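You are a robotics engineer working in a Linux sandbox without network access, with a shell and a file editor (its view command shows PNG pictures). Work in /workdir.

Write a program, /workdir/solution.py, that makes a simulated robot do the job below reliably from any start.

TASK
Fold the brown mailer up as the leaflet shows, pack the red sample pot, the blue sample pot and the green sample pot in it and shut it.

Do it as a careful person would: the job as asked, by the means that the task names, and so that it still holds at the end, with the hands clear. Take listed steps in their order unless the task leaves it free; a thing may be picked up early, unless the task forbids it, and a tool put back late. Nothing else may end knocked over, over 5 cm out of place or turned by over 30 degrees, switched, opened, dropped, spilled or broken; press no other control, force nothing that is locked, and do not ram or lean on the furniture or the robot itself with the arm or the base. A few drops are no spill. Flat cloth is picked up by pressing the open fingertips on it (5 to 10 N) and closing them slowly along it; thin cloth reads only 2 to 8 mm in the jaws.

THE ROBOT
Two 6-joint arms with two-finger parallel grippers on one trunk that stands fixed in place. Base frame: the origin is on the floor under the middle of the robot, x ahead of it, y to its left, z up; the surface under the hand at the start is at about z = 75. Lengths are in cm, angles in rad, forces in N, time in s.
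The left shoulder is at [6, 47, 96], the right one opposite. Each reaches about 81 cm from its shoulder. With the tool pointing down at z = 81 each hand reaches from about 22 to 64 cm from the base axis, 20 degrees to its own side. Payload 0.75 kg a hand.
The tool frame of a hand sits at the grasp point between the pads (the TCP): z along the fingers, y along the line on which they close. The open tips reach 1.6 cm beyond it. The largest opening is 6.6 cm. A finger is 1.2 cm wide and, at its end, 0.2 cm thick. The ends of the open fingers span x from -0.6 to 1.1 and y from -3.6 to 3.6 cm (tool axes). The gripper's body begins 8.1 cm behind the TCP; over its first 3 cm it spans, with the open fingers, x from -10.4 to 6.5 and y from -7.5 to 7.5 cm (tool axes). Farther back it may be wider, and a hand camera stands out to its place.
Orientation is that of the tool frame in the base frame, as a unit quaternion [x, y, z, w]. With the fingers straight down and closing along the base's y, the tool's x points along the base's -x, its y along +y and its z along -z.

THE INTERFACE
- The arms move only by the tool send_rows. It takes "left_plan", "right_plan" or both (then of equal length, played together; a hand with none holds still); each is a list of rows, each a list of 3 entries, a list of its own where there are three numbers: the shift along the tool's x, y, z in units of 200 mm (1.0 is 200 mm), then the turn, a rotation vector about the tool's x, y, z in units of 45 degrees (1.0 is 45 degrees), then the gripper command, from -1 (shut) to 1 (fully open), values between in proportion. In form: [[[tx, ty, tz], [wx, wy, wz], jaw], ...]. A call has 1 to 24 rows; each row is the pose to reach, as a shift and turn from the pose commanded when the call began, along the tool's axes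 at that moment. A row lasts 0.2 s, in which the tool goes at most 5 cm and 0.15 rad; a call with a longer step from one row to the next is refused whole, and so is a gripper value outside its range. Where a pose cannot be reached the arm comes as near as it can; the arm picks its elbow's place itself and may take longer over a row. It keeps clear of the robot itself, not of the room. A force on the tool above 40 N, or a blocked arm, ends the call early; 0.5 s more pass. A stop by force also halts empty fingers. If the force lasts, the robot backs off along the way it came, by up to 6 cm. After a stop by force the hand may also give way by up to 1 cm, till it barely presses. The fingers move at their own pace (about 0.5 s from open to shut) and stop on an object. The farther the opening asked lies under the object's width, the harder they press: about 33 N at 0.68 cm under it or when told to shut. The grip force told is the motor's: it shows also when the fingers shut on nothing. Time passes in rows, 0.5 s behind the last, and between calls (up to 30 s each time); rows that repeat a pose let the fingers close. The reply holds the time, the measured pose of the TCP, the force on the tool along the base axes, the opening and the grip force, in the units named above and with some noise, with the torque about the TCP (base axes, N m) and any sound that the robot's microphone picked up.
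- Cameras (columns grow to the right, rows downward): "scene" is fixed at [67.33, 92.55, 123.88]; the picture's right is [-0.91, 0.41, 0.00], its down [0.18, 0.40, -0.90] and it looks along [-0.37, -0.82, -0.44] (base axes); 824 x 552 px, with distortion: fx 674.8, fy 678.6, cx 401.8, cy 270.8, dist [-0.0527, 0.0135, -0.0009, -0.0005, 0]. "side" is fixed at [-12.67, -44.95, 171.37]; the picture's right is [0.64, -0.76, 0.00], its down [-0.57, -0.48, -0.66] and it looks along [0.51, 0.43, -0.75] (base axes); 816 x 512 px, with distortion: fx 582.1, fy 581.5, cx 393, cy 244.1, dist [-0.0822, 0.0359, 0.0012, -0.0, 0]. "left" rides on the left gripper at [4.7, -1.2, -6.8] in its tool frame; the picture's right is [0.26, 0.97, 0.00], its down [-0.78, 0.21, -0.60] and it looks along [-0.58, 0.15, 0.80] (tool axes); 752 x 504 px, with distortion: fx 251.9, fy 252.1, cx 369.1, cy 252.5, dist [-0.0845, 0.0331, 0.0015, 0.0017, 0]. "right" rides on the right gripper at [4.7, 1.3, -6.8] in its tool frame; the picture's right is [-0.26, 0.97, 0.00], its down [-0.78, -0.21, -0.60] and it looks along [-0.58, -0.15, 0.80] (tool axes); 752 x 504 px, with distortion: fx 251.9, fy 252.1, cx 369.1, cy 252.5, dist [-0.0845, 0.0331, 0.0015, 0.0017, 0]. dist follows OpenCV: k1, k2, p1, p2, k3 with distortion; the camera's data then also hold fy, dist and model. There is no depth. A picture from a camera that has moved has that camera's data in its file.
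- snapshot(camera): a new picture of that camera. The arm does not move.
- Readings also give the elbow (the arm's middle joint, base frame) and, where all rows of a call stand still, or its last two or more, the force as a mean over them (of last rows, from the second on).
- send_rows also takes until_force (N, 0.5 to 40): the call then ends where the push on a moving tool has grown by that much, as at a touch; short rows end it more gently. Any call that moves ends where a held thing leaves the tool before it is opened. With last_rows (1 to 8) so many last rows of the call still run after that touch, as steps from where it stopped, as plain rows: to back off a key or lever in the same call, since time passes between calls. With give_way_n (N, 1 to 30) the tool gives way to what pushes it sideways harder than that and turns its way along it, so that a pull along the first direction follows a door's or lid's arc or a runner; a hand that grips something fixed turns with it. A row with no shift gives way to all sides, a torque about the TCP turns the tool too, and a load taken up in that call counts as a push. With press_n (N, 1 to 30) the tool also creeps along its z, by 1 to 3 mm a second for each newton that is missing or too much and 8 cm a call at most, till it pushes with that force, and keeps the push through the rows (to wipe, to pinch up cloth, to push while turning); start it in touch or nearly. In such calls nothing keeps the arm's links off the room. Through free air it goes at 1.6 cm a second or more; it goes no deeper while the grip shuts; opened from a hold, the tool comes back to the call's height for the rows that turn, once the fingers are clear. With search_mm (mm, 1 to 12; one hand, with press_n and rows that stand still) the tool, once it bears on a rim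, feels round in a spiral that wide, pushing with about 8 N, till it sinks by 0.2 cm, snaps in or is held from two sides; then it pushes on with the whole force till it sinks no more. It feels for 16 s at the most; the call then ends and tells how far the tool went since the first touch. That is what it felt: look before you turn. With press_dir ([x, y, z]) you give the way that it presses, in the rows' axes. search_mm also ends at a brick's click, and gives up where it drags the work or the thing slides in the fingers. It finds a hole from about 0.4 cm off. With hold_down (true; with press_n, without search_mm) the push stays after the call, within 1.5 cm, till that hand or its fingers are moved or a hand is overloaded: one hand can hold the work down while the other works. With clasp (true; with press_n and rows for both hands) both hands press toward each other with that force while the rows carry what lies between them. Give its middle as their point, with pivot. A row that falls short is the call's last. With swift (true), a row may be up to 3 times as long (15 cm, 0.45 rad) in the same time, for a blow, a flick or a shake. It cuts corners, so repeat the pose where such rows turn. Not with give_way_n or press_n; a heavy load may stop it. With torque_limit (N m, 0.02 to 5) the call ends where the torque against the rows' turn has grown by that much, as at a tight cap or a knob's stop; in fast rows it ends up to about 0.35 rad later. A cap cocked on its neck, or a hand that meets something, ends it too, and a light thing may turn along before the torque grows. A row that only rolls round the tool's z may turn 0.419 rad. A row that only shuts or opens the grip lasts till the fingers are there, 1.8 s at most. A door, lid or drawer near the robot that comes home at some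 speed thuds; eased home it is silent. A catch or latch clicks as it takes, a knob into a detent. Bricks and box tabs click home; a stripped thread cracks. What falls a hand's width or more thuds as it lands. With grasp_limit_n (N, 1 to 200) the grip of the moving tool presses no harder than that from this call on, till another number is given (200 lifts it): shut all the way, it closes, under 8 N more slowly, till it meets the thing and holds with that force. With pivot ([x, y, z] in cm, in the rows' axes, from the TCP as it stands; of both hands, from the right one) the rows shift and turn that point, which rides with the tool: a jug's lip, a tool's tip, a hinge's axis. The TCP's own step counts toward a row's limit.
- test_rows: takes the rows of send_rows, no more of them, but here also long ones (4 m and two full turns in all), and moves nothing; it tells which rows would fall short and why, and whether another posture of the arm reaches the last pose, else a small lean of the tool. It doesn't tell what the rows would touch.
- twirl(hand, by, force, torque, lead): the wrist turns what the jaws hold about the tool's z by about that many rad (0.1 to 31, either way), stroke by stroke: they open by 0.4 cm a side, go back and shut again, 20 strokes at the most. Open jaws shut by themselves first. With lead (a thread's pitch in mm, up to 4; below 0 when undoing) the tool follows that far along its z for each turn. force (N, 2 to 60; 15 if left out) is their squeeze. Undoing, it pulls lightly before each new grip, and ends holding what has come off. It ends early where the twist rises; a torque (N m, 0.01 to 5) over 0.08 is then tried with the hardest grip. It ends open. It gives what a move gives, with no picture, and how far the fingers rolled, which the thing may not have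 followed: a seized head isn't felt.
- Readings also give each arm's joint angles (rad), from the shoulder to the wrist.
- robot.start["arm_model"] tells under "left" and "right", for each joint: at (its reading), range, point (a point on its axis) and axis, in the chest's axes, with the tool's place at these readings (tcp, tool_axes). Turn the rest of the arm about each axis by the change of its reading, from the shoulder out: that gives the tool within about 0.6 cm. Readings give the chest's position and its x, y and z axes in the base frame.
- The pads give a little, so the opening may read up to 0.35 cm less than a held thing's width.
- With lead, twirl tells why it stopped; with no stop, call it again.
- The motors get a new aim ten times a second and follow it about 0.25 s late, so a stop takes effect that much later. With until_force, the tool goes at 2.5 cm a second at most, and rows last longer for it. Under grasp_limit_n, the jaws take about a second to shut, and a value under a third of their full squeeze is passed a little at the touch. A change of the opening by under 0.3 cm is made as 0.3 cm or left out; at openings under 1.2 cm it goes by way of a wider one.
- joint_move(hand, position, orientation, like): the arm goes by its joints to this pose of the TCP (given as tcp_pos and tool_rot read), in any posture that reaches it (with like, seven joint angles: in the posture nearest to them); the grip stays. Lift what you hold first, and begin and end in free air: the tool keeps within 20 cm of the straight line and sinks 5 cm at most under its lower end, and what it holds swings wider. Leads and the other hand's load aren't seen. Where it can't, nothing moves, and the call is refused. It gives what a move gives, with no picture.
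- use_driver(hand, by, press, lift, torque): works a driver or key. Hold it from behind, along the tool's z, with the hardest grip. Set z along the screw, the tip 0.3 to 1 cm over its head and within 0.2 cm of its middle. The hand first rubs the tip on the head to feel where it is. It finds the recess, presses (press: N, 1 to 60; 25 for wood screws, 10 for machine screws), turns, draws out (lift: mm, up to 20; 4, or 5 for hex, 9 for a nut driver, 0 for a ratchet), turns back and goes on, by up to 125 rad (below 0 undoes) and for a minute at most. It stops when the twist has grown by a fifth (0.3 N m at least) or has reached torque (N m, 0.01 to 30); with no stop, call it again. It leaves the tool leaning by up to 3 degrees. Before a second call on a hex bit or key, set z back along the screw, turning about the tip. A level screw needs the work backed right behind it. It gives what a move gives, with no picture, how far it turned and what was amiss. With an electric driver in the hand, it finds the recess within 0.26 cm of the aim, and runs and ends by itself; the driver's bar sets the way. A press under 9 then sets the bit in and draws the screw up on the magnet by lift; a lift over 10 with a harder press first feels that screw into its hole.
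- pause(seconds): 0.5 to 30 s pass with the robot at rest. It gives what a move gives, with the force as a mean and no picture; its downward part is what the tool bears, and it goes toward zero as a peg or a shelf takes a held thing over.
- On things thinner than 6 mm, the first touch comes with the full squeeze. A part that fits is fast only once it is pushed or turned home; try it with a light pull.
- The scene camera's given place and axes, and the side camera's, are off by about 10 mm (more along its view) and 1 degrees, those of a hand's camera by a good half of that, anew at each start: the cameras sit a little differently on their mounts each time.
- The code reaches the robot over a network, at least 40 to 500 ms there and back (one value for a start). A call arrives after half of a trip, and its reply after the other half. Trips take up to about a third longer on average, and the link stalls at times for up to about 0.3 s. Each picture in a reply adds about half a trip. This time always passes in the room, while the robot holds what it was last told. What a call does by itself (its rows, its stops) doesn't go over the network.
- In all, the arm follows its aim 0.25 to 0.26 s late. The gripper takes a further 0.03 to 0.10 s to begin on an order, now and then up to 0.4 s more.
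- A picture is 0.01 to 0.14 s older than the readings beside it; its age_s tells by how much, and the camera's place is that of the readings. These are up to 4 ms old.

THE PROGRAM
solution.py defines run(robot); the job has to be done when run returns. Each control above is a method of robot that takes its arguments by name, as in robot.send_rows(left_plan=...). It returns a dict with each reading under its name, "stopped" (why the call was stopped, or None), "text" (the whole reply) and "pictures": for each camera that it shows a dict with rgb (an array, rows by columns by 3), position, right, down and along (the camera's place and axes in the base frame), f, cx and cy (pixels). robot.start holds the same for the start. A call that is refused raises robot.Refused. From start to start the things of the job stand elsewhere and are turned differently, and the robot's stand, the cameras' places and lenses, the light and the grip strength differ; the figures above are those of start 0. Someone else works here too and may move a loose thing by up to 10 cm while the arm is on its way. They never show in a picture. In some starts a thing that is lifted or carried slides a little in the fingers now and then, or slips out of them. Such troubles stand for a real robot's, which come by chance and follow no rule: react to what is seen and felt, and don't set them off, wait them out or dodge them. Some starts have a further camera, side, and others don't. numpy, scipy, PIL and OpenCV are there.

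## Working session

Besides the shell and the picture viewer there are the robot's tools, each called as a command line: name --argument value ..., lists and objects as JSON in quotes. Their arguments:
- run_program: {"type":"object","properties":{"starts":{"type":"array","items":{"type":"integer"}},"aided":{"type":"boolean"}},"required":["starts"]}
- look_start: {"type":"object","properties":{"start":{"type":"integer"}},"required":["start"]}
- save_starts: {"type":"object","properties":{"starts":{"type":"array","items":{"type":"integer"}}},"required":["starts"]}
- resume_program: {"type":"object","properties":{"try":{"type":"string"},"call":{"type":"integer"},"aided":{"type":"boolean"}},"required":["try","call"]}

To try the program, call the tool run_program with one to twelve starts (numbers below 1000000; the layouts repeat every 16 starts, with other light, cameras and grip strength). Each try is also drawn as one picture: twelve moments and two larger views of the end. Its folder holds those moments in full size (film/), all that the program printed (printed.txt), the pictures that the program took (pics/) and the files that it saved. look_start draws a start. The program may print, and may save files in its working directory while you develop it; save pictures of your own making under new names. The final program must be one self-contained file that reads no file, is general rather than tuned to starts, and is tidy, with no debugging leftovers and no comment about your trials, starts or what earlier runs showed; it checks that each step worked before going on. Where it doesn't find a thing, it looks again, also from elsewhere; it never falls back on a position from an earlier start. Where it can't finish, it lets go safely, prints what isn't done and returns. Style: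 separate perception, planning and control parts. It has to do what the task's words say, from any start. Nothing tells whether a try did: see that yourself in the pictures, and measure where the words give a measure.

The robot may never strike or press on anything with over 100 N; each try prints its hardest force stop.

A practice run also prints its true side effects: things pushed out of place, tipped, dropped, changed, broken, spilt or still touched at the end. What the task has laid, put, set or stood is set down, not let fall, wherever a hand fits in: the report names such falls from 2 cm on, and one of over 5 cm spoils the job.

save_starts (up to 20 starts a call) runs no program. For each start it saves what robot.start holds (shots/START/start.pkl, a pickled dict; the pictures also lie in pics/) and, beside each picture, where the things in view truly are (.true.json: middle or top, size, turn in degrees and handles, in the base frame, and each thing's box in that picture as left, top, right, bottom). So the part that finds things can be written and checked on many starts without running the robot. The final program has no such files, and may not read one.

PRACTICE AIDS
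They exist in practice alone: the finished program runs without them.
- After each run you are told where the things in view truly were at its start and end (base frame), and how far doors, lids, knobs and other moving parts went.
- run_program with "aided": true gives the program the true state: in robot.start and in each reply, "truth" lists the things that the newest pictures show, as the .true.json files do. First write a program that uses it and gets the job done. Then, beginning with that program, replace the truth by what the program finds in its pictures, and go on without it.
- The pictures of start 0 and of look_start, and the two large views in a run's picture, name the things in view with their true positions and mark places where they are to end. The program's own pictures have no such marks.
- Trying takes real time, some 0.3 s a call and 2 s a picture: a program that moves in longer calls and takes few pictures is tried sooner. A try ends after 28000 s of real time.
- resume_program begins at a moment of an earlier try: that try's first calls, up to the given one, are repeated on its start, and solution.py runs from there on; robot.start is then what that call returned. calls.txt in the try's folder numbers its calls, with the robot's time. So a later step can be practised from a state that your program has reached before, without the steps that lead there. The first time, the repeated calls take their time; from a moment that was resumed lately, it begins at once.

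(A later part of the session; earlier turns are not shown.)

```bash
cd /workdir && cat src/d_plan.py
```

```text
# ======================================================================================
# Planning
# ======================================================================================

# One station of a hand's path: its tip frame, its opening and the force it should give there.
Way = namedtuple("Way", "pose width push", defaults=(OPEN, np.zeros(3)))
# One hand keeps the mailer in one of the holds while the other follows the paths; the unheld ones need no hold.
Work = namedtuple("Work", "holder holds worker paths unheld", defaults=((),))
POT_GRIP, POT_OPENING, POT_LOOSE = 1.8, 5.6, 4.6


def placed(place, ways):
    """Ways given in the mailer's frame, in the base frame."""
    return [Way(place @ way.pose, way.width, place[:3, :3] @ way.push) for way in ways]


def eased(ways):
    return [Way(way.pose, way.width) for way in ways]


def between(a, b, share):
    return Way(blend(a.pose, b.pose, share), a.width + share * (b.width - a.width), a.push + share * (b.push - a.push))


def subdivide(first, ways, step, turn):
    """The path from first through the ways, in steps no longer than these (cm, rad)."""
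    steps = []
    for a, b in zip([first, *ways], ways):
        distance, angle = apart(a.pose, b.pose)
        count = int(max(1, np.ceil(distance / step), np.ceil(angle / turn)))
        steps += [between(a, b, (i + 1) / count) for i in range(count)]
    return steps


def shortest_route(nodes, weights, passable):
    """The cheapest chain of passable links from the first node to the second, or None."""
    nodes = np.array(nodes)
    costs = np.linalg.norm((nodes[:, None] - nodes[None]) * weights, axis=2)
    costs += 0.1 * costs[0, 1] + 1e-6
    checked = set()
    for _ in range(600):
        lengths, before = dijkstra(costs, indices=0, return_predecessors=True)
        if np.isinf(lengths[1]):
            break
        chain = [1]
        while chain[0]:
            chain.insert(0, before[chain[0]])
        for link in zip(chain, chain[1:]):
            if link not in checked and not passable(*nodes[list(link)]):
                costs[link] = costs[link[::-1]] = np.inf
                break
            checked.add(link)
        else:
            return list(nodes[chain[1:]])
    return None


def level_route(start, goal, gap):
    """Spots (x, y, heading) that lead from start to goal with room to spare, as gap tells it."""
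    ends, weights = np.array([start, goal]), np.array([1, 1, 0.35])
    rooms = np.array([gap(end) for end in ends])

    def clear(spot):
        away = np.linalg.norm((ends - spot) * weights, axis=1)
        return gap(spot) > min(2.0, *(rooms + 0.2 * away - 0.4))

    def passable(a, b):
        return all(map(clear, np.linspace(a, b, int(np.linalg.norm((b - a) * weights)) + 2)))

    if passable(*ends):
        return list(ends)
    chance = np.random.default_rng(0)
    for spread in (4, 8):
        nodes = start + (goal - start) * chance.uniform(size=(150, 1)) + chance.normal(size=(150, 3)) * [spread, spread, 12]
        route = shortest_route([*ends, *filter(clear, nodes)], weights, passable)
        if route:
            return [start, *route]
    raise Trouble("no free way over the table")


def halfway(start, goal):
    """A posture near the middle between two in which the wrist is not stretched out."""
    return max((start + (goal - start) * share for share in (0.5, 0.4, 0.6, 0.3, 0.7)),
               key=lambda q: min(abs(q[4]), BENT_WRIST))


def straight_legs(arm, start, goal):
    """A move of the joints, cut into legs on which the tool swings little from its straight line."""
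    path = np.array([apply(arm.forward(q), -TIP[:3, 3]) for q in np.linspace(start, goal, 9)])
    swing = np.linalg.norm(path - np.linspace(path[0], path[-1], 9), axis=1).max()
    if swing < 12 and path[:, 2].min() > min(path[0, 2], path[-1, 2]) - 3 and np.abs(goal - start).max() < 2.2:
        return [goal]
    middle = halfway(start, goal)
    return straight_legs(arm, start, middle) + straight_legs(arm, middle, goal)


def platform_gap(balls):
    x, _, z, r = balls.T
    return (np.hypot(np.maximum(x - PLATFORM_FRONT, 0), np.maximum(z - PLATFORM_TOP, 0)) - r).min()


class Room:
    """What is known to stand on the table, and how the arms keep clear of it."""
    FAR, NEAR, ENOUGH = 67.0, 67.0, 1.5

    def __init__(self, hands):
        self.hands = hands
        self.mailer, self.board, self.pots = None, None, {}

    def other(self, hand):
        return next(h for h in self.hands.values() if h is not hand)

    def fixed_gap(self, balls, fingers=True):
        """How far the spheres are from the table, the robot's platform, the pots and the things beyond them."""
        x, y, z, r = balls.T
        solid = np.ones(len(r), bool) if fingers else r > 1
        gaps = [(z - r - TABLE)[solid], platform_gap(balls) - 0.5]
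        for pot in self.pots.values():
            beside = np.maximum(np.hypot(x - pot[0], y - pot[1]) - POT_RADIUS, 0)
            gaps.append(np.hypot(beside, np.maximum(z - pot[2], 0)) - r)
        edge = -25 if self.board is None else self.board[:, 1].min() - 12
        gaps.append(np.linalg.norm(np.maximum([39 - x, y - edge, z - TABLE - 28], 0), axis=0) - r)
        return min(gap.min() for gap in gaps)

    @staticmethod
    def ball_gap(balls, others):
        return (cdist(balls[:, :3], others[:, :3]) - balls[:, 3:] - others[:, 3]).min()

    def free_gap(self, hand, width, alone=False):
        """A function that tells how far the arm is from everything in a posture; alone, the other arm doesn't count."""
        others, card = self.other(hand).balls(), cKDTree(self.mailer.points())

        def gap(q):
            balls = hand.arm.balls(q, width)
            return min(self.fixed_gap(balls), np.inf if alone else self.ball_gap(balls, others) - 0.5,
                       (card.query(balls[:, :3])[0] - balls[:, 3]).min() - 0.4)
        return gap

    def route(self, hand, goal, width):
        """Postures that lead the arm to the goal through free air."""
        arm, gap = hand.arm, self.free_gap(hand, width)
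        ends = [(arm.forward(q)[:3, 3], gap(q)) for q in (hand.q, goal)]
        farthest = np.max([(self.FAR, self.NEAR), arm.extent(hand.q) + 1, arm.extent(goal) + 1], 0)

        def clear(q):
            tip = arm.forward(q)[:3, 3]
            needed = min(4.0, *(room - 0.3 + 0.2 * np.linalg.norm(tip - end) for end, room in ends))
            return gap(q) > needed and np.all(arm.extent(q) < farthest)

        def passable(a, b):
            count = int(np.abs(b - a) @ [55, 50, 45, 14, 22, 12] / 3) + 2
            return all(clear(a + (b - a) * share) for share in (np.arange(1, count) * 0.618) % 1)

        nodes, chance = [hand.q, goal], np.random.default_rng(0)
        if passable(hand.q, goal):
            return [goal]
        for q in (hand.q, goal):
            T = arm.forward(q)
            for rise, back in ((6, 0), (12, 0), (22, 0), (0, 7), (6, 7), (14, 10)):
                nodes += arm.postures(shifted(T, rise * UP - back * T[:3, 2]))
            for lift, bend in ((0.2, 0.1), (0.5, 0.45), (0.8, 0.7), (1.1, 0.9), (0.8, 0.3), (1.3, 0.7)):
                nodes += [np.r_[q[:3] + [0, -lift, bend], wrist[3:]] for wrist in (hand.q, goal)]
        for spread in (0.5, 1.0, 1.5):
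            shares = chance.uniform(size=(60, 1))
            nodes += list(hand.q + (goal - hand.q) * shares + [0, -0.25, -0.15, 0, 0, 0]
                          + spread * chance.normal(size=(60, 6)) * [0.3, 0.35, 0.35, 0.5, 0.5, 0.5])
            nodes[2:] = [q for q in nodes[2:] if hand.within_limits(q) > 0.05 and abs(q[4]) > BENT_WRIST and clear(q)]
            route = shortest_route(nodes, np.array([2, 2, 2, 1, 1, 0.7]), passable)
            if route:
                return route
        raise Trouble(f"no free way for the {hand.name} arm")

    def margin(self, hand, ways, q, others, slack=0.0):
        """The least margin (cm) to obstacles and joint limits on a path begun in posture q."""
        least = np.inf
        for way in [ways[0], *subdivide(ways[0], ways[1:], 5.0, 0.3)]:
            following = hand.posture(way.pose, q)
            if following is None or np.abs(following - q).max() > 0.9:
                return -np.inf
            q, balls = following, hand.arm.balls(following, way.width)
            least = min(least, 15 * hand.within_limits(q), 7 * abs(q[4]) - 0.5, 5 * (q[2] - BENT_ELBOW),
                        self.fixed_gap(balls, fingers=False), platform_gap(balls) - slack, self.FAR - np.max(balls[:, 0] + balls[:, 3]),
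                        np.inf if others is None else self.ball_gap(balls, others))
        return least

    def best_posture(self, hand, ways, others=None, slack=0.0):
        """The posture in which to begin a path, and the path's margin."""
        options = [(q, self.margin(hand, ways, q, others, slack)) for q in hand.arm.postures(ways[0].pose)]

        def merit(option):
            q, margin = option
            return min(margin, self.ENOUGH) - 0.02 * np.abs(q - hand.q).sum() - 0.3 * max(abs(q[3]), abs(q[5]), 2.1)
        return max(options, key=merit, default=(None, -np.inf))

    def footprint_gap(self, angles):
        """A function that tells how far the mailer, so folded, is from the other things at any place."""
        local = Mailer(np.eye(4), angles).points()[::2]
        things = [at_height(polygon_grid(self.board, 0.8), TABLE + BOARD)]
        things += [pot + [*np.multiply(cos_sin(a), POT_RADIUS), -z] for pot in self.pots.values()
                   if not self.in_mailer(pot) for a in range(0, 360, 30) for z in (0, 1.5)]
        tree = cKDTree(np.vstack(things))

        def gap(place):
            x, y, z = (points := apply(place, local)).T
            high = z > TABLE + 2
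            return min(tree.query(points, distance_upper_bound=6)[0].min() - 0.4, self.FAR + 4 - x.max(),
                       np.min(x[high] - PLATFORM_FRONT, initial=np.inf), x.min() - 12)
        return gap

    def work_margin(self, place, work, hold, needed):
        """The least margin of a piece of work with the mailer at about this place; ends early below needed."""
        q, least = self.best_posture(work.holder, placed(place, hold), slack=self.ENOUGH)
        if least < needed:
            return least
        holding = work.holder.arm.balls(work.holder.posture(place @ hold[-1].pose, q), hold[-1].width)
        for path, others in [*((path, holding) for path in work.paths), *((path, None) for path in work.unheld)]:
            least = min(least, self.best_posture(work.worker, placed(place, path), others, self.ENOUGH)[1])
            if least < needed:
                break
        return least

    def choose_place(self, liked, shape, work, tilt=np.eye(4)):
        """The place and the hold that leave the work enough margin, near the liked (x, y, heading).

        Places where the wrist reaches far out, where unseen things may stand, are shunned."""
        gap = self.footprint_gap(shape)
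        wrists = np.array([apply(tilt @ way.pose, -UP * Arm.HAND) for path in work.paths for way in path])

        def cost(spot):
            reach = np.hypot(*apply(on_table(*spot), wrists)[:, :2].T).max()
            return 0.04 * np.linalg.norm((spot - liked) * [1, 1, 0.3]) + 0.1 * np.clip(reach + 5 - self.NEAR, 0, 7)

        spots = [np.add(liked, (dx, dy, turn)) for dx in range(-8, 9, 2) for dy in np.arange(-6, 17, 1.5)
                 for turn in range(-28, 29, 7)]
        here = spot_of(self.mailer.place)
        ranked = sorted([(cost(here) - 0.3, here), *((cost(spot), spot) for spot in spots)], key=lambda pair: pair[0])
        best = (-np.inf, None, None)
        for spot_cost, spot in ranked:
            needed, place = max(best[0] + spot_cost, 0.3), on_table(*spot) @ tilt
            if needed >= self.ENOUGH:
                break
            free = min(self.ENOUGH, gap(place))
            for hold in work.holds if free > max(needed, 0.8) else []:
                margin = min(free, self.work_margin(place, work, hold, needed))
                if margin > needed:
                    best, needed = (margin - spot_cost, place, hold), margin
        if best[1] is None:
            raise Trouble("no room to work on the mailer")
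        return best[1:]

    def slide_route(self, goal):
        """Places through which the mailer slides to the goal without meeting the other things.

        It goes tipped as it is at that end of the way at which it is tipped more."""
        gap, tipped = self.footprint_gap(self.mailer.angles), min(self.mailer.place, goal, key=lambda T: T[2, 2])
        tilt = inverse(on_table(*spot_of(tipped))) @ tipped
        spots = level_route(spot_of(self.mailer.place), spot_of(goal), lambda spot: gap(on_table(*spot) @ tilt))
        return [on_table(*spot) @ tilt for spot in spots]

    def drag_leg(self, goal):
        """The first places of a slide, as far as the blank may go unwatched: it strays by a share of its way."""
        gap, (start, *places) = self.footprint_gap(self.mailer.angles), self.slide_route(goal)
        steps = [way.pose for way in subdivide(Way(start), [Way(places[0])], 1.0, 0.04)]
        count = next((i for i, place in enumerate(steps) if i > max(3, 3 * gap(place))), len(steps))
        return [start, steps[count - 1]]

    def pot_route(self, hand, goal):
        """Tip poses that take a held pot upright, at its present height, to above the goal."""
        start, free = hand.way.pose, self.free_gap(hand, 2 * POT_RADIUS)

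        def tip(spot):
            return pose(rot_z(np.radians(spot[2])) @ start[:3, :3], [*spot[:2], start[2, 3]])

        def gap(spot):
            q = hand.posture(tip(spot), hand.q)
            return -np.inf if q is None or abs(q[4]) < 0.15 else free(q)
        turn = np.degrees(difference(goal, start)[5])
        return [tip(spot) for spot in level_route(np.r_[start[:2, 3], 0], np.r_[goal[:2, 3], turn], gap)]

    def in_mailer(self, point):
        u, v, _ = apply(inverse(self.mailer.place), point)
        return abs(u) < HALF_DEPTH and abs(v) < HALF_WIDTH

    def packed(self, colour):
        return colour in self.pots and self.in_mailer(self.pots[colour])

    def pot_top(self, point):
        """The middle of the lid of a pot that stands at this point: in the mailer, on the board or on the table."""
        floor = CARD if self.in_mailer([*point[:2], TABLE]) else BOARD if self.depth_in_board(point) > 0 else 0
        return np.array([*point[:2], TABLE + floor + POT_HEIGHT])

    def without(self, *colours):
        """The room as it is once these pots are out of the way."""
        room = copy(self)
        room.pots = {name: pot for name, pot in self.pots.items() if name not in colours}
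        return room

    def depth_in_board(self, point):
        return -np.inf if self.board is None else cv2.pointPolygonTest(
            np.float32(self.board), tuple(map(float, point[:2])), True)

    def transfer(self, hand, pot, releases, needed):
        """The path from a grasp of the pot to one of the releases that leaves most margin, if more than needed."""
< truncated lines 304-320 >
...ease(colour)
        if ways := room.transfer(left, pot, [release], 0.4):
            return left, ways
        for spot in self.handover_spots():
            azimuth = np.degrees(np.arctan2(*(spot - right.arm.shoulder)[1::-1]))
            releases = [pose(leaning(azimuth - turn, lean), spot - POT_GRIP * UP) for lean in (5, 18, 30) for turn in (0, 30)]
            if room.transfer(left, spot, [release], 0.5) and (ways := room.transfer(right, pot, releases, 0.6)):
                return right, ways
        raise Trouble(f"no hand gets the {colour} pot to the mailer")

    def handover_spots(self):
        """Free spots for a pot within the reach of both hands, the handiest first."""
        card = cKDTree(self.mailer.points()[:, :2])
        spots = [(x, y) for x in np.arange(26, 49, 2.0) for y in np.arange(-14, 14, 2.0)]
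        spots = [spot for spot in spots if abs(self.depth_in_board(spot)) > 3 and card.query(spot)[0] > 7
                 and all(np.linalg.norm(pot[:2] - spot) > 7 for pot in self.pots.values())]
        return [self.pot_top(spot) for spot in sorted(spots, key=lambda spot: np.linalg.norm(np.subtract(spot, (33, 1))))]

    def blinds(self, hand, balls):
        """The spheres that may stand before a hand's camera."""
        pots = [[*(pot - UP * POT_HEIGHT / 2), 2.8] for pot in self.pots.values()]
        return np.vstack([balls[:FINGER_BALLS], self.other(hand).balls(), *pots])

    def viewpoints(self, hand, points, azimuths, leans, distances, count):
        """Free postures from which the hand's camera sees the most of these points."""
        gap, chance, found = self.free_gap(hand, OPEN), np.random.default_rng(0), []
        for _ in range(100 * count):
            sight = leaning(chance.uniform(*sorted(azimuths)), chance.uniform(*leans), chance.uniform(-180, 180))
            R = sight @ rot_y(np.radians(14))
            T = pose(R, points.mean(0) - sight[:, 2] * chance.uniform(*distances) - R @ hand.mount[:3, 3])
            for q in hand.arm.postures(T):
                if (hand.within_limits(q) > 0.08 and abs(q[4]) > BENT_WRIST and hand.arm.extent(q)[1] < self.NEAR
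                        and gap(q) > 3.5):
                    x, y, z = apply(inverse(T @ hand.mount), points).T
                    hidden = out_of_sight((T @ hand.mount)[:3, 3], points, self.blinds(hand, hand.arm.balls(q, OPEN)))
                    found.append((np.mean((np.abs(x) < 1.35 * z) & (np.abs(y) < 0.95 * z) & ~hidden), q))
            if len(found) >= 3 * count:
                break
        return [q for _, q in sorted(found, key=lambda pair: -pair[0])[:max(count, len(found) // 3)]]


def telling_postures(hand, options, target, count):
    """The postures whose pictures of the target tell most about the joints' offsets."""
    def information(q):
        _, points, axes = hand.arm.chain(q)
        J = np.c_[np.cross(axes, target - points), axes].T
        J = np.c_[J, np.eye(6)[:, [0, 1, 5]]] / sigmas_of(0.1, 0.4)[:, None]
        return J.T @ J
    known, chosen = np.diag(np.r_[np.full(6, 400.0), 1e-2, 1e-2, 1.0]), [hand.q]
    for _ in range(count):
        options = [q for q in options if np.abs(q - chosen[-1]).max() > 0.4] or options
        chosen.append(max(options, key=lambda q: np.linalg.slogdet(known + information(q))[1]
                          - 0.05 * np.abs(q - chosen[-1]).sum()))
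        known = known + information(chosen[-1])
    return chosen[1:]


# ---- paths, in the mailer's frame

TIPPED = 13


def card_gap(ways, angles):
    """How far the gripper, but for its fingertips, keeps from the mailer's raised panels."""
    card = Mailer(np.eye(4), angles).points()
    tree = cKDTree(np.vstack([card[card[:, 2] > 1], -100 * UP]))
    balls = np.vstack([gripper_balls(way.pose, way.width) for way in ways])
    return (tree.query(balls[:, :3])[0] - balls[:, 3])[balls[:, 3] > 0.6].min() - CARD / 2


def drag_presses(arm, place):
    """Where two fingertips can turn the blank: on a side strip, whose narrow panels rub the table close to them.

    They stand across the arm, so that its softest joint lets both bear alike."""
    spots = [np.array([u, v, CARD]) for u in (0, -1.8) for v in (-15.9, 15.9)]
    rays = [apply(inverse(place), arm.shoulder) - spot for spot in spots]
    return [pose(leaning(np.degrees(np.arctan2(-ray[1], -ray[0])), 0), spot) for spot, ray in zip(spots, rays)]


def dragging(path, press):
    """The steps of fingertips that slide the blank along a path of tip poses (base frame).

    The blank only turns while it slides, so a turn on the spot is made with strokes to and fro."""
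    poses = []
    for a, b in zip(path, path[1:]):
        distance, angle = apart(a, b)
        strokes = int(np.ceil(max(0, 35 * angle - distance - 1) / 5))
        count = int(max(distance / 0.7, 10 * strokes, angle / 0.04)) + 1
        for share in np.arange(1, count + 1) / count:
            T = blend(a, b, share)
            poses.append(shifted(T, T[:3, 0] * 1.25 * (1 - np.cos(2 * np.pi * strokes * share))))
    return [Way(T, OPEN, -press * UP) for T in poses]


def strip_holds():
    """Ways for the right hand to pin the flat right strip down under its open fingertips."""
    return [[Way(pose(leaning(90, lean), [0, -v, z])) for z in (5, CARD)] for v, lean in ((19.5, 24), (20.5, 32))]


def edge_lift(edge, inward, length, angle):
    """The outer finger's pad against a flat flap's edge, once friction has lifted the flap by this angle."""
    R = leaning(np.degrees(np.arctan2(inward[1], inward[0])), 10, -90)
    c, s = cos_sin(angle)
    outward, onward = UP * s - inward * c, UP * c + inward * s
    pad = edge + inward * length + outward * (length - np.interp(angle, [60, 90], [0, 0.5]))
    push = onward * np.interp(angle, [0, 35], [0, 1.5]) - outward * np.interp(angle, [10, 60], [2.5, 1.0])
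    return Way(pose(R, pad + R[:, 1] * np.sign(R[2, 1]) * OPEN / 2), OPEN, push)


def ear_lift(end, angle):
    return edge_lift(np.array([8.3 * end, HALF_WIDTH + EAR, 0]), np.array([0, -1.0, 0]), EAR, angle)


def ear_grasp(end, wall, ear, out=0.0, width=0.0):
    """The fingers round the left ear of a wall, with the wall and the ear at these angles."""
    (c, s), (ce, se), (cs, ss) = cos_sin(wall), cos_sin(ear), cos_sin(30)
    up_wall, off_wall = np.array([end * c, 0, s]), np.array([-end * s, 0, c])
    along_ear = ce * np.array([0, 1.0, 0]) + se * off_wall
    z, x = -cs * along_ear - ss * up_wall, ss * along_ear - cs * up_wall
    tip = np.array([HALF_DEPTH * end, HALF_WIDTH, CARD / 2]) + 2.3 * up_wall + (1.9 + out) * along_ear
    return Way(pose(np.c_[x, np.cross(z, x), z], tip), width)


def wall_swing(end, beyond):
    """Swings a wall by its ear from beyond this angle far over the base, so that it springs back to upright."""
    stations = ((15, 54), (30, 50), (45, 43), (60, 32), (75, 18), (90, 0), (105, -15), (120, -25), (135, -32),
                (150, -36), (165, -38), (175, -39))
    return [ear_grasp(end, wall, ear) for wall, ear in stations if wall > beyond + 5]


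def tipping(side, angles):
    """The motion that raises one side of the mailer, and the creases that the table bends on the other.

    Ears that still stick out keep the outer wall under them flat."""
    if angles[part_name(-side, "outer")] > 45:
        return turn_about(np.array([0, -side * STRIP_HINGE, 0]), [side, 0, 0], TIPPED), {}
    return turn_about(np.array([0, -side * (STRIP_HINGE + WALL), 0]), [side, 0, 0], TIPPED), strip_shape(-side, 0, TIPPED)


def approach(way, distance):
    """A way and the one before it, from which the fingers come straight on."""
    return [way._replace(pose=shifted(way.pose, -distance * way.pose[:3, 2]), push=np.zeros(3)), way]


def wall_hold(side, v, lean, roll):
    """The hand on this side takes the front wall between its fingers."""
    return approach(Way(pose(leaning(-90 * side, lean, roll), [-HALF_DEPTH, v, 3.5]), 3.5), 5.5)


def balanced_holds(side, tilt):
    """Holds near the line about which the mailer balances, taken before it is tipped."""
    holds = [wall_hold(side, 0.8, 40, 180), wall_hold(side, 0.8, 35, 0)]
    return [placed(inverse(tilt), hold) + hold[-1:] for hold in holds]


def aside_holds(side):
    """Holds that leave the other side of the mailer free."""
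    return [wall_hold(side, v * side, lean, 180) for v, lean in ((3, 35), (3, 42), (4, 24), (5.3, 10))]


def flap_fold(hinge, outward, inward, R, crease):
    """One fingertip pushes a flap over, while the other keeps behind the panel that it hangs on."""
    ways = []
    for angle in range(-40, 141, 15):
        (c, s), radius = cos_sin(angle), np.interp(angle, [95, 140], [4.0, 3.0])
        offset = radius * s + np.interp(angle, [70, 110], [-0.35, 0.2])
        width = max(1.4, offset + np.interp(angle, [100, 135], [1.2, 0.4]))
        push = crease_moment(max(angle, 0), crease) / radius * (inward * max(c, 0) - outward * s)
        ways.append(Way(pose(R, hinge + outward * radius * c + inward * (offset - width / 2)), width, push))
    return [*approach(ways[0], 5), *ways[1:]]


def ear_fold(end, side, wall, lean=64):
    """Folds an ear in; a wall that leans outward comes upright under the push."""
    foot = np.array([HALF_DEPTH * end, HALF_WIDTH * side, 0])
    ways = flap_fold(foot + 2.7 * UP, np.array([0, side, 0]), np.array([-end, 0, 0]), leaning(-90 * side, lean), crease=5.6)
    return [placed(turn_about(foot, [0, end, 0], np.interp(i, [2, 6], [90 - wall, 0])), [way])[0] for i, way in enumerate(ways)]


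def on_inner_wall(side, outer, inner, u, radius):
    """A point on the face of the inner wall that lay on the table, and the way in which it is pushed."""
    frame = Mailer(np.eye(4), strip_shape(side, outer, inner)).frames[part_name(side, "inner")]
    return apply(frame, [u, side * (STRIP_HINGE + WALL + STRIP_TOP + radius), -CARD / 2]), frame[:3, 2]


def strip_raise(side, lean=70):
    """Shut fingers go under a side strip and bend it up over the base."""
    ways = []
    for outer, inner in ((-6, -6), (8, 10), (20, 27), (35, 48), (50, 70), (65, 92), (78, 112), (90, 132), (92, 155)):
        point, onward = on_inner_wall(side, outer, inner, -1.5, 4.2)
        tip = point - onward * np.interp(inner, [0, 60], [1.8, 0.3])
        ways.append(Way(pose(leaning(-90 * side, lean), tip), 0.0, onward * crease_moment(max(outer, 0), 12) / 10.5))
    return [ways[0]._replace(pose=shifted(ways[0].pose, [0, 4.5 * side, 0.5])), *ways]


def roll_push(side, outer, inner):
    """One fingertip pushes the inner wall over and draws it down, while the other keeps outside the outer wall."""
    point, onward = on_inner_wall(side, outer, inner, 1.0, np.interp(inner, [200, 230, 270], [3.0, 3.1, 3.7]))
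    point = point - onward * np.interp(inner, [80, 120, 180], [0.8, 0.2, 0])
    beyond = STRIP_HINGE + WALL * cos_sin(outer)[0] + np.interp(inner, [225, 250], [1.0, 0.2])
    width = max(beyond - point[1] * side, 1.4 if inner < 200 else 0)
    inward = np.interp(outer, [50, 90], [0, 1.6]) * np.interp(inner, [200, 230], [1, 0])
    down = np.interp(inner, [110, 180, 215, 230, 245, 270], [0, 2.5, 3, 4, 5, 6])
    return Way(pose(leaning(0, 20, 180), point + [0, side * width / 2, 0]), width, np.array([0, -side * inward, -down]))


def strip_roll(side, outer=53, inner=80):
    """Rolls a side strip, raised to these angles, over the ears and pinches it till its tabs lock."""
    upright = inner + 108 - outer
    ways = [roll_push(side, *station) for station in np.linspace((outer, inner), (90, upright), 4)]
    ways += [roll_push(side, 90, angle) for angle in (160, 180, 200, 215, 230, 245, 260, 270) if angle > upright + 4]
    away = -on_inner_wall(side, outer, inner, 0, 0)[1]
    return [Way(shifted(ways[0].pose, shift), ways[0].width) for shift in (2 * away + 4 * UP, 1.2 * away)] + ways


def pot_release(colour):
    """The tip's pose where a pot is set down; the pots stand staggered, so that the fingers have room."""
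    u, v, azimuth, lean = {"red": (2.4, -3.2, -15, 24), "blue": (2.4, 3.2, 15, 24), "green": (-1.3, 0, 0, 11)}[colour]
    return pose(leaning(azimuth, lean, 180), [u, v, CARD + POT_HEIGHT - POT_GRIP])


def setting_down(release):
    return [Way(shifted(release, rise * UP), POT_LOOSE) for rise in (8, 0)]


LID_FOOT = np.array([HALF_DEPTH, 0, WALL + CARD / 2])


def lid_hold(side, lean=75):
    """The hand on this side takes the upright lid between its fingers, past the flat wing."""
    return approach(Way(pose(leaning(-90 * side, lean), LID_FOOT + [0, side * (WING_HINGE - 1.5), 6]), 4.0), 8.5)


def wing_fold(side, lean=72):
    return flap_fold(LID_FOOT + [0, side * WING_HINGE, 6.3], np.array([0, side, 0]), np.array([-1, 0, 0]),
                     leaning(-90 * side, lean), crease=10.3)


def tuck_roll(lean=76):
    """The left hand takes the tuck flap from the side and turns it about its crease."""
    crease = LID_FOOT + LID * UP
    grasp = Way(pose(leaning(-90, lean, 180), crease + [0, 5.8, 2.9]), 4.0)
    return [*approach(grasp, 5), *(Way(turn_about(crease, [0, -1, 0], angle) @ grasp.pose, 0.0) for angle in range(0, 136, 15))]


def corner_pinch(angles, spare=0.0):
    """The fingers over the corner between the lid and the tuck flap; on an upright lid they come from the left."""
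    frames, crease = Mailer(np.eye(4), angles).frames, PANELS["tuck"].hinge
    on_lid, on_tuck = (apply(frames[name], crease + [way, 0, -CARD / 2]) for name, way in (("lid", -3.2), ("tuck", 3.2)))
    middle = (on_lid + on_tuck) / 2
    R = fingers_along(middle - apply(frames["lid"], crease), on_lid - on_tuck)
    R = R @ rot_y(np.radians(np.interp(angles["lid"], [0, 65], [-42, 0])))
    along, across = frames["lid"][:3, 0], frames["lid"][:3, 2]
    push = across * crease_moment(max(angles["lid"], 0), 16.5) / 10 - along * np.interp(angles["lid"], [30, 65], [4, 0])
    return Way(pose(R, middle), min(np.linalg.norm(on_lid - on_tuck) + spare, OPEN), push)


def lid_push(lid, lean, width, force):
    """One fingertip on the lid, the other out in front of it."""
    frame = Mailer(np.eye(4), {"back": 90, "lid": lid}).frames["lid"]
    R, (c, s) = leaning(0, lean, 90), cos_sin(lean)
    pad = apply(frame, PANELS["tuck"].hinge + [-3.2, 0, -CARD / 2])
    return Way(pose(R, pad - np.array([c, 0, s]) * width / 2), width, frame[:3, 2] * force)


def shutting(angles):
    """Pinches the tuck flap in, leads it behind the front wall, lets it go and presses the lid home."""
    over = corner_pinch(angles, spare=1.2)._replace(push=np.zeros(3))
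    ways = [*approach(over, 5), *(corner_pinch(angles | {"tuck": tuck}) for tuck in np.linspace(angles["tuck"], 120, 4))]
    ways += [corner_pinch({"back": np.interp(lid, [0, 30], [angles["back"], 90]), "lid": lid, "tuck": 120})
             for lid in range(10, 71, 10)]
    return ways + [lid_push(*station) for station in ((72, 28, 4.2, 3), (73, 18, 6.2, 3), (80, 15, 6.4, 4), (90, 15, 6.4, 8))]
```

```bash
cd /workdir && cat src/e_move.py && cat dev/harness.py && cat dev/ed.py
```

```text
# ======================================================================================
# Control
# ======================================================================================

class Refusal(Trouble):
    """The robot did not take an order."""


class Link:
    """The robot, with its newest readings."""

    def __init__(self, robot):
        self.robot, self.reply = robot, robot.start

    def call(self, control, **arguments):
        try:
            self.reply = getattr(self.robot, control)(**arguments)
        except self.robot.Refused as refusal:
            raise Refusal(f"{control} was refused: {refusal}") from refusal
        return self.reply

    def wait(self, seconds):
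        self.call("pause", seconds=seconds)

    def view(self, camera):
        return View(self.robot.snapshot(camera=camera)["pictures"][camera])


class Hand:
    """Leads one soft arm along true tip poses, making up for its joints' offsets, sag, friction and give."""
    STIFFNESS = np.array([43, 265, 227, 10, 37, 10.4]) * 100
    PLAY = np.array([2.5, 16, 6.5, 2.5, 3, 2.5]) * 1e-3
    SAG = np.array([0, -0.021, -0.007, 0, 0, 0])

    def __init__(self, link, name):
        self.link, self.name, self.arm = link, name, Arm(link.reply, name)
        self.offsets, self.bias, self.drift = np.zeros(6), np.zeros(6), np.zeros(6)
        self.mount = inverse(self.tip()) @ View(link.reply["pictures"][name]).camera
        self.way = Way(self.tip(), self.width())
        self.restart()

    def read(self, key):
        return self.link.reply[f"{self.name}_{key}"]

    def readings(self):
        return np.array(self.read("joint angles"))[JOINTS]

    def joints(self):
        return self.readings() + self.offsets

    def tip(self):
        return self.arm.forward(self.joints())

    def width(self):
        return self.read("grip_width")

    def balls(self):
        return self.arm.balls(self.joints(), self.width())

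    def within_limits(self, q):
        return self.arm.room(q - self.offsets)

    def posture(self, T, near):
        options = [q for q in self.arm.postures(T) if self.within_limits(q) > 0.02]
        return min(options, key=lambda q: np.abs(q - near).sum(), default=None)

    def restart(self):
        """Takes the measured pose as the commanded one, as the robot does after a stop."""
        self.q = self.loaded = self.joints()
        self.motors, self.way = self.readings(), Way(self.tip(), self.way.width)

    def calibrate(self, offsets):
        change, self.offsets = offsets - self.offsets, offsets
        self.q, self.loaded = self.q + change, self.loaded + change
        self.way = self.way._replace(pose=self.arm.forward(self.q))

    def aim(self, way):
        """Advances to a way; gives the motor angles that bring the tip there with its push."""
        q = self.posture(way.pose, self.q)
        if q is None or np.abs(q - self.q).max() > 0.7:
            raise Trouble(f"the {self.name} arm cannot follow its path")
        T, points, axes = self.arm.chain(q)
        loaded = q + np.cross(axes, T[:3, 3] - points) @ way.push / self.STIFFNESS
        self.drift = np.clip(self.drift + (loaded - self.loaded) / 0.002, -1, 1)
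        self.q, self.loaded, self.way = q, loaded, way
        return loaded - self.offsets + self.bias + self.PLAY * self.drift

    def tool(self, motors):
        return self.arm.forward(motors) @ inverse(TIP)

    def targets(self, ways):
        """Advances along the ways; gives the motor angles and the opening for each."""
        state = (self.q, self.loaded, self.way, self.drift)
        try:
            return [(self.aim(way), way.width) for way in ways]
        except Trouble:
            self.q, self.loaded, self.way, self.drift = state
            raise

    def row(self, motors, width):
        step = inverse(self.tool(self.motors)) @ self.tool(motors)
        return [(step[:3, 3] / 20).tolist(), (rot_log(step[:3, :3]) / (np.pi / 4)).tolist(),
                float(np.clip(2 * width / OPEN - 1, -1, 1))]

    def play(self, ways, **options):
        """Goes through the ways, about one a row, and goes on where a flap springs out of the fingers."""
        rows, last = [], self.motors
        for motors, width in self.targets(ways):
            count = int(np.max(np.divide(apart(self.tool(last), self.tool(motors)), (4.0, 0.12)))) + 1
            rows += [(last + (motors - last) * (i + 1) / count, width) for i in range(count)]
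            last = motors
        while rows:
            call = rows[:24]
            reply = self.link.call("send_rows", **{f"{self.name}_plan": [self.row(*row) for row in call]}, **options)
            if sprung := re.search(r"row (\d+).*left the tool", reply["stopped"] or ""):
                self.motors, rows = self.readings(), rows[int(sprung[1]):] or rows[-1:]
            elif reply["stopped"] or "now the measured one" in reply["text"] or "out of reach" in reply["text"]:
                self.way = self.way._replace(width=call[-1][1])
                self.restart()
                raise Trouble(f"a move was stopped: {reply['stopped'] or 'out of reach'}")
            else:
                self.motors, rows = call[-1][0], rows[24:]

    def follow(self, ways, step=1.5, turn=0.09, rest=1):
        self.play(subdivide(self.way, ways, step, turn) + ways[-1:] * rest)

    def change(self, rest=1, **changes):
        self.follow([self.way._replace(**changes)], rest=rest)

    def shift(self, shift, step=1.5, **changes):
        self.follow([self.way._replace(pose=shifted(self.way.pose, shift), **changes)], step)

    def jump(self, q):
        """Goes to a posture by the joints; where the robot finds no way, by rows along the joints' line."""
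        drift = np.sign(q - self.q)
        motors = np.clip(q - self.offsets + self.SAG + self.PLAY * drift, *(self.arm.limits + [0.02, -0.02]).T)
        T = self.tool(motors)
        try:
            self.link.call("joint_move", hand=self.name, position=T[:3, 3].tolist(),
                           orientation=Rotation.from_matrix(T[:3, :3]).as_quat().tolist(),
                           like=np.insert(motors, 2, 0.0).tolist())
            self.q, self.loaded, self.motors, self.way = q, q, motors, Way(self.arm.forward(q), self.way.width)
            self.bias, self.drift = self.SAG.copy(), drift
        except Refusal:
            line = np.linspace(self.q, q, int(np.abs(q - self.q).max() / 0.08) + 2)[1:]
            self.bias = self.SAG.copy()
            self.play([Way(self.arm.forward(p), self.way.width) for p in (*line, q, q)])
        if self.link.reply["stopped"] or np.abs(self.joints() - q).max() > 0.15:
            self.restart()
            raise Trouble(f"the {self.name} arm did not get to its posture")

    def error(self):
        return self.way.pose[:3, 3] - self.tip()[:3, 3]

    def trim(self):
        """Learns, in free air, how far the joints rest from their aims."""
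        self.bias = self.bias + self.q - self.joints()

    def settle(self, tolerance=0.12):
        """Brings the tip onto its aim, in free air."""
        for _ in range(3):
            if np.linalg.norm(self.error()) < tolerance:
                break
            miss = self.q - self.joints()
            self.drift = np.where(np.abs(miss) > 0.002, 0.8 * np.sign(miss), self.drift)
            self.trim()
            self.change(rest=2)

    def felt(self):
        """The force that the tip gives, from how far the joints are held off their motors."""
        T, points, axes = self.arm.chain(self.joints())
        torques = self.STIFFNESS * (self.motors - self.readings() - self.PLAY * self.drift - self.bias)
        trust = 1 / (0.7 * self.STIFFNESS * self.PLAY + 4)
        return np.linalg.lstsq(np.cross(axes, T[:3, 3] - points) * trust[:, None], torques * trust, rcond=None)[0]

    def touch_down(self, drop, force):
        """Sinks by about drop till the tips meet something, then presses with this force."""
        self.trim()
        self.shift(-UP * (drop + 0.3), step=0.3)
        for _ in range(4):
            if self.error()[2] < -0.25:
                return self.shift(-UP * self.error()[2], push=-UP * force)
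            self.shift(-UP * 0.35)
        raise Trouble(f"the {self.name} hand found nothing to press on")

    def let_up(self):
        """Takes pressing fingertips off without dragging the work."""
        self.follow([Way(self.tip(), self.way.width, self.way.push)])
        self.change(push=np.zeros(3))
        self.shift(5 * UP)

    def grip(self):
        """Shuts the fingers; gives the thickness between them."""
        self.change(width=0.0, rest=4)
        return self.width()

    def squeeze(self, force, width=0.0):
        """Moves the fingers to this opening, and from now on presses them together no harder than this."""
        self.play([self.way._replace(width=width)] * 6, grasp_limit_n=force)
"""runs stages of the job with logging; saves a state after each for resuming"""
import sys,traceback
sys.path.insert(0,'/workdir/dev')
from dv import *
import job
TRUE={'front':'front wall','back':'back wall','lid':'lid','tuck':'tuck flap'}
for w in HANDS: TRUE.update({w+' back ear':w+' back ear',w+' front ear':w+' front ear',w+' wing':w+' lid wing',w+' outer':w+' outer wall',w+' top':w+' wall top',w+' inner':w+' inner wall'})
def short(k): return ''.join(x[0] for x in k.split()) if ' ' in k else k
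def angs(A): return ' '.join(f'{short(k)}={v:.0f}' for k,v in A.items() if abs(v)>1.4)
class Spy:
    def __init__(s,robot): s.r=robot; s.start=robot.start; s.Refused=robot.Refused; s.n=0; s.truth={}; s.t=0
    def __getattr__(s,name):
        def f(**kw):
            try: r=getattr(s.r,name)(**kw)
            except s.Refused as e:
                print('  REFUSED',name,str(e)[:80],*( [kw['hand'],G['job'].hands[kw['hand']].readings(),np.array(kw['like'])[JOINTS],'other',G['job'].room.other(G['job'].hands[kw['hand']]).readings()] if name=='joint_move' else [])); raise
            s.n+=1; s.t=r.get('time_s',s.t)
            for t in r.get('truth') or []: s.truth[t['name'].replace('brown mailer ','')]=t
            if name!='snapshot':
                extra=[l for l in r['text'].split('\n') if l and not l.startswith(('left_','right_','chest','time_s','left joints','right joints','stopped','stops so far'))]
                if extra or r['stopped']: print(f'  [{s.n}] {name}',r['stopped'],[e[:150] for e in extra])
            return r
        return f
G=dict(pic=0,verbose=False)
def tru():
    s=G['spy']; t=s.truth.get('brown mailer')
    if not t: return ''
    return f"TRUE {t['centre'][:2]} {t['yaw']+90} tilt{t['tilt']} "+angs({k:s.truth[v]['now'] for k,v in TRUE.items() if v in s.truth and 'now' in s.truth[v]})
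def save(v,m,cam=None,tag=''):
    G['pic']+=1; cv2.imwrite(f"o{G['pic']:03d}.jpg",cv2.putText(draw(v,m,cam),f"{G['pic']} {tag}",(5,20),0,0.7,(255,255,0),2)[...,::-1])
def say(hand,tag=''):
    j=G['job']; M=j.mailer.place; R=M[:3,:3].T
    print(f"  [{G['spy'].n}] {tag} {hand.name[0]} tip",apply(inverse(M),hand.tip()[:3,3]).round(1),'err',(R@hand.error()).round(1),'felt',(R@hand.felt()).round(0),'w',hand.width())
def snap(*cams):
    j=G['job']
    for c in cams:
        v=j.view(j.hands[c]) if c in HANDS else j.link.view(c); save(v,j.mailer,tag=c)
    print('  ',tru())
def wrap(owner,name,after):
    f=getattr(owner,name)
    def g(*a,**k):
        r=f(*a,**k); after(r,*a,**k); return r
    setattr(owner,name,g)
def after_fit(f,views,guess,*a,**k):
    if sys._getframe(2).f_code.co_name not in ('find_blank','mailer_stays','locate_camera') and not G.get('allfits'): return
    if k.get('camera_slack') is LOOSE_CAMERA:
        if f.match<=0.96 or f.edges<=110: print(f'  poor shot {f.match:.2f} {f.edges}'); save(views[0],f.mailer,f.cameras[0],'shot')
        return
    for v,c in zip(views,f.cameras): save(v,f.mailer,c)
    pickle.dump((views,guess,a,k),open(f"fit{G['pic']:03d}.pkl",'wb')) if G.get('keep') else None
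    print(f"  [{G['spy'].n}] fit#{G['pic']} m={f.match:.2f} e={f.edges}",xyh(f.mailer.place).round(1),angs(f.mailer.angles),'|',tru())
def after_look(f,view,*a):
    save(view,f.mailer,f.cameras[0]); pickle.dump((view,a),open(f"look{G['pic']:03d}.pkl",'wb')) if G.get('keep') else None
    print(f"  [{G['spy'].n}] look#{G['pic']} m={f.match:.2f} e={f.edges}",xyh(f.mailer.place).round(1),'tilt',tilt(f.mailer.place),angs(f.mailer.angles),'|',tru())
def instrument():
    wrap(job,'fit_mailer',after_fit)
    wrap(job,'recognise',after_look)
    wrap(job,'fit_offsets',lambda r,*a: print('  offsets',*[np.degrees(o).round(1) for o in r[0].values()],xyh(r[1]),'misfit %.1f'%r[2].max(),'|',tru()))
    wrap(job.Room,'choose_place',lambda r,*a: print('  place',xyh(r[0])))
    wrap(job.Hand,'follow',lambda r,h,*a,**k: say(h,sys._getframe(2).f_code.co_name[:9]) if G['verbose'] else None)
    wrap(job.Hand,'grip',lambda r,h: say(h,'grip'))
def go(robot,stages,state=None,verbose=False,keep=False):
    sys.stdout=open('log.txt','w',buffering=1); spy=G['spy']=Spy(robot); G['verbose']=verbose; G['keep']=keep; instrument()
    if state:
        j,spy.n,spy.truth=pickle.load(open(state,'rb')); j.link.robot=spy; j.link.reply=robot.start
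    else: j=Job(spy)
    G['job']=j
    for i,st in enumerate(stages):
        t0=time.process_time()
        try: exec(st,dict(globals(),j=j,L=j.left,R=j.right)) if isinstance(st,str) else st(j)
        except Exception as e:
            tb=traceback.extract_tb(e.__traceback__); print('FAILED',st,repr(e),[f'{t.name}:{t.lineno}' for t in tb[2:]])
            j.link.robot=None; pickle.dump((j,spy.n,spy.truth),open('fail.pkl','wb')); j.link.robot=spy
            try: snap('scene')
            except Exception: pass
            return
        j.link.wait(0.5); j.link.robot=None; rep=j.link.reply; pickle.dump((j,spy.n,spy.truth),open(f's{spy.n}.pkl','wb')); j.link.robot=spy
        print(f'== {st if isinstance(st,str) else st.__name__} done: call {spy.n} t={spy.t:.0f} cpu={time.process_time()-t0:.0f}')
def tilt(T): return np.degrees(np.arcsin([T[2,0],T[2,1]])).round(1)
def hs(h): print('   hand rot err',np.degrees(G['job'].mailer.place[:3,:3].T@difference(h.way.pose,h.tip())[3:]).round(1),'fit tilt',tilt(G['job'].mailer.place),'z %.1f'%G['job'].mailer.place[2,3],'w',h.width(),h.read('grip_force'))
def steps(first=0,last=99,tries=1):
    """the job's steps as stages"""
    def stage(i):
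        def f(j):
            name,step=j.steps()[i]
            if tries==1: step()
            elif not j.attempt(step,tries): raise Trouble('gave up')
        f.__name__=f'step{i}'; return f
    return [stage(i) for i in range(first,min(last+1,15))]
wrap(job.Job,'leave_flap',lambda r,*a: None) if 0 else None
def before(owner,name,f0):
    f=getattr(owner,name)
    def g(*a,**k):
        f0(*a,**k); return f(*a,**k)
    setattr(owner,name,g)
def peek(j,h,*a):
    if G['verbose']: hs(h); snap('scene')
before(job.Job,'let_go',peek)
before(job.Hand,'let_up',lambda h: peek(None,h))
def watch(hand,ways,cams,every=2,**k):
    """follows a path in pieces, with pictures"""
    for i in range(0,len(ways),every): hand.follow(ways[i:i+every],**k); say(hand,f'w{i}'); snap(*cams)
_leave=job.Job.leave_flap
def leave_flap(h,ways):
    say(h,'pinched F=%.1f'%h.read('grip_force')); snap(h.name) if G['verbose'] else None
    _leave(h,ways)
job.Job.leave_flap=staticmethod(leave_flap)
def lock_test(j,side):
    h=j.hand_on(side); snap(h.name); say(h,'before')
    h.squeeze(8); say(h,'sq F=%.1f'%h.read('grip_force')); snap(h.name)
    for f in (8,14,20,26):
        h.change(push=-f*UP,rest=3); say(h,f'push{f} F=%.1f'%h.read('grip_force')); snap(h.name)
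    h.squeeze(200); say(h,'full F=%.1f'%h.read('grip_force')); snap(h.name)
    h.change(push=np.zeros(3)); j.let_go(h); j.look_from(side)
"""tiny edit helpers for the src files"""
import glob
def find(t):
    c=[(p,open(p).read()) for p in sorted(glob.glob('/workdir/src/*.py'))]; c=[(p,s) for p,s in c if t in s]
    assert len(c)==1 and c[0][1].count(t)==1,(t,[(p,s.count(t)) for p,s in c]); return c[0]
def rep(a,b):
    p,s=find(a); open(p,'w').write(s.replace(a,b))
def span(s,head):
    i=s.index(head); i=s.rfind('\n',0,i)+1; ind=len(s[i:])-len(s[i:].lstrip(' ')); j=s.index('\n',i)+1; end=j
    while j<len(s):
        k=s.find('\n',j); k=len(s) if k<0 else k+1; l=s[j:k]
        if l.strip():
            if len(l)-len(l.lstrip(' '))<=ind: break
            end=k
        j=k
    return i,end
def fn(head,new):
    """replaces the def that starts with head"""
    p,s=find(head); i,j=span(s,head); open(p,'w').write(s[:i]+new.strip('\n')+'\n'+s[j:])
def drop(head):
    p,s=find(head); i,j=span(s,head); open(p,'w').write(s[:i]+s[j:].lstrip('\n'))
def after(head,new):
    p,s=find(head); i,j=span(s,head); gap='\n' if new.strip('\n').startswith(' ') else '\n\n'; open(p,'w').write(s[:j]+gap+new.strip('\n')+'\n'+s[j:])
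def show(*heads):
    for head in heads: p,s=find(head); i,j=span(s,head); print(s[i:j])
```

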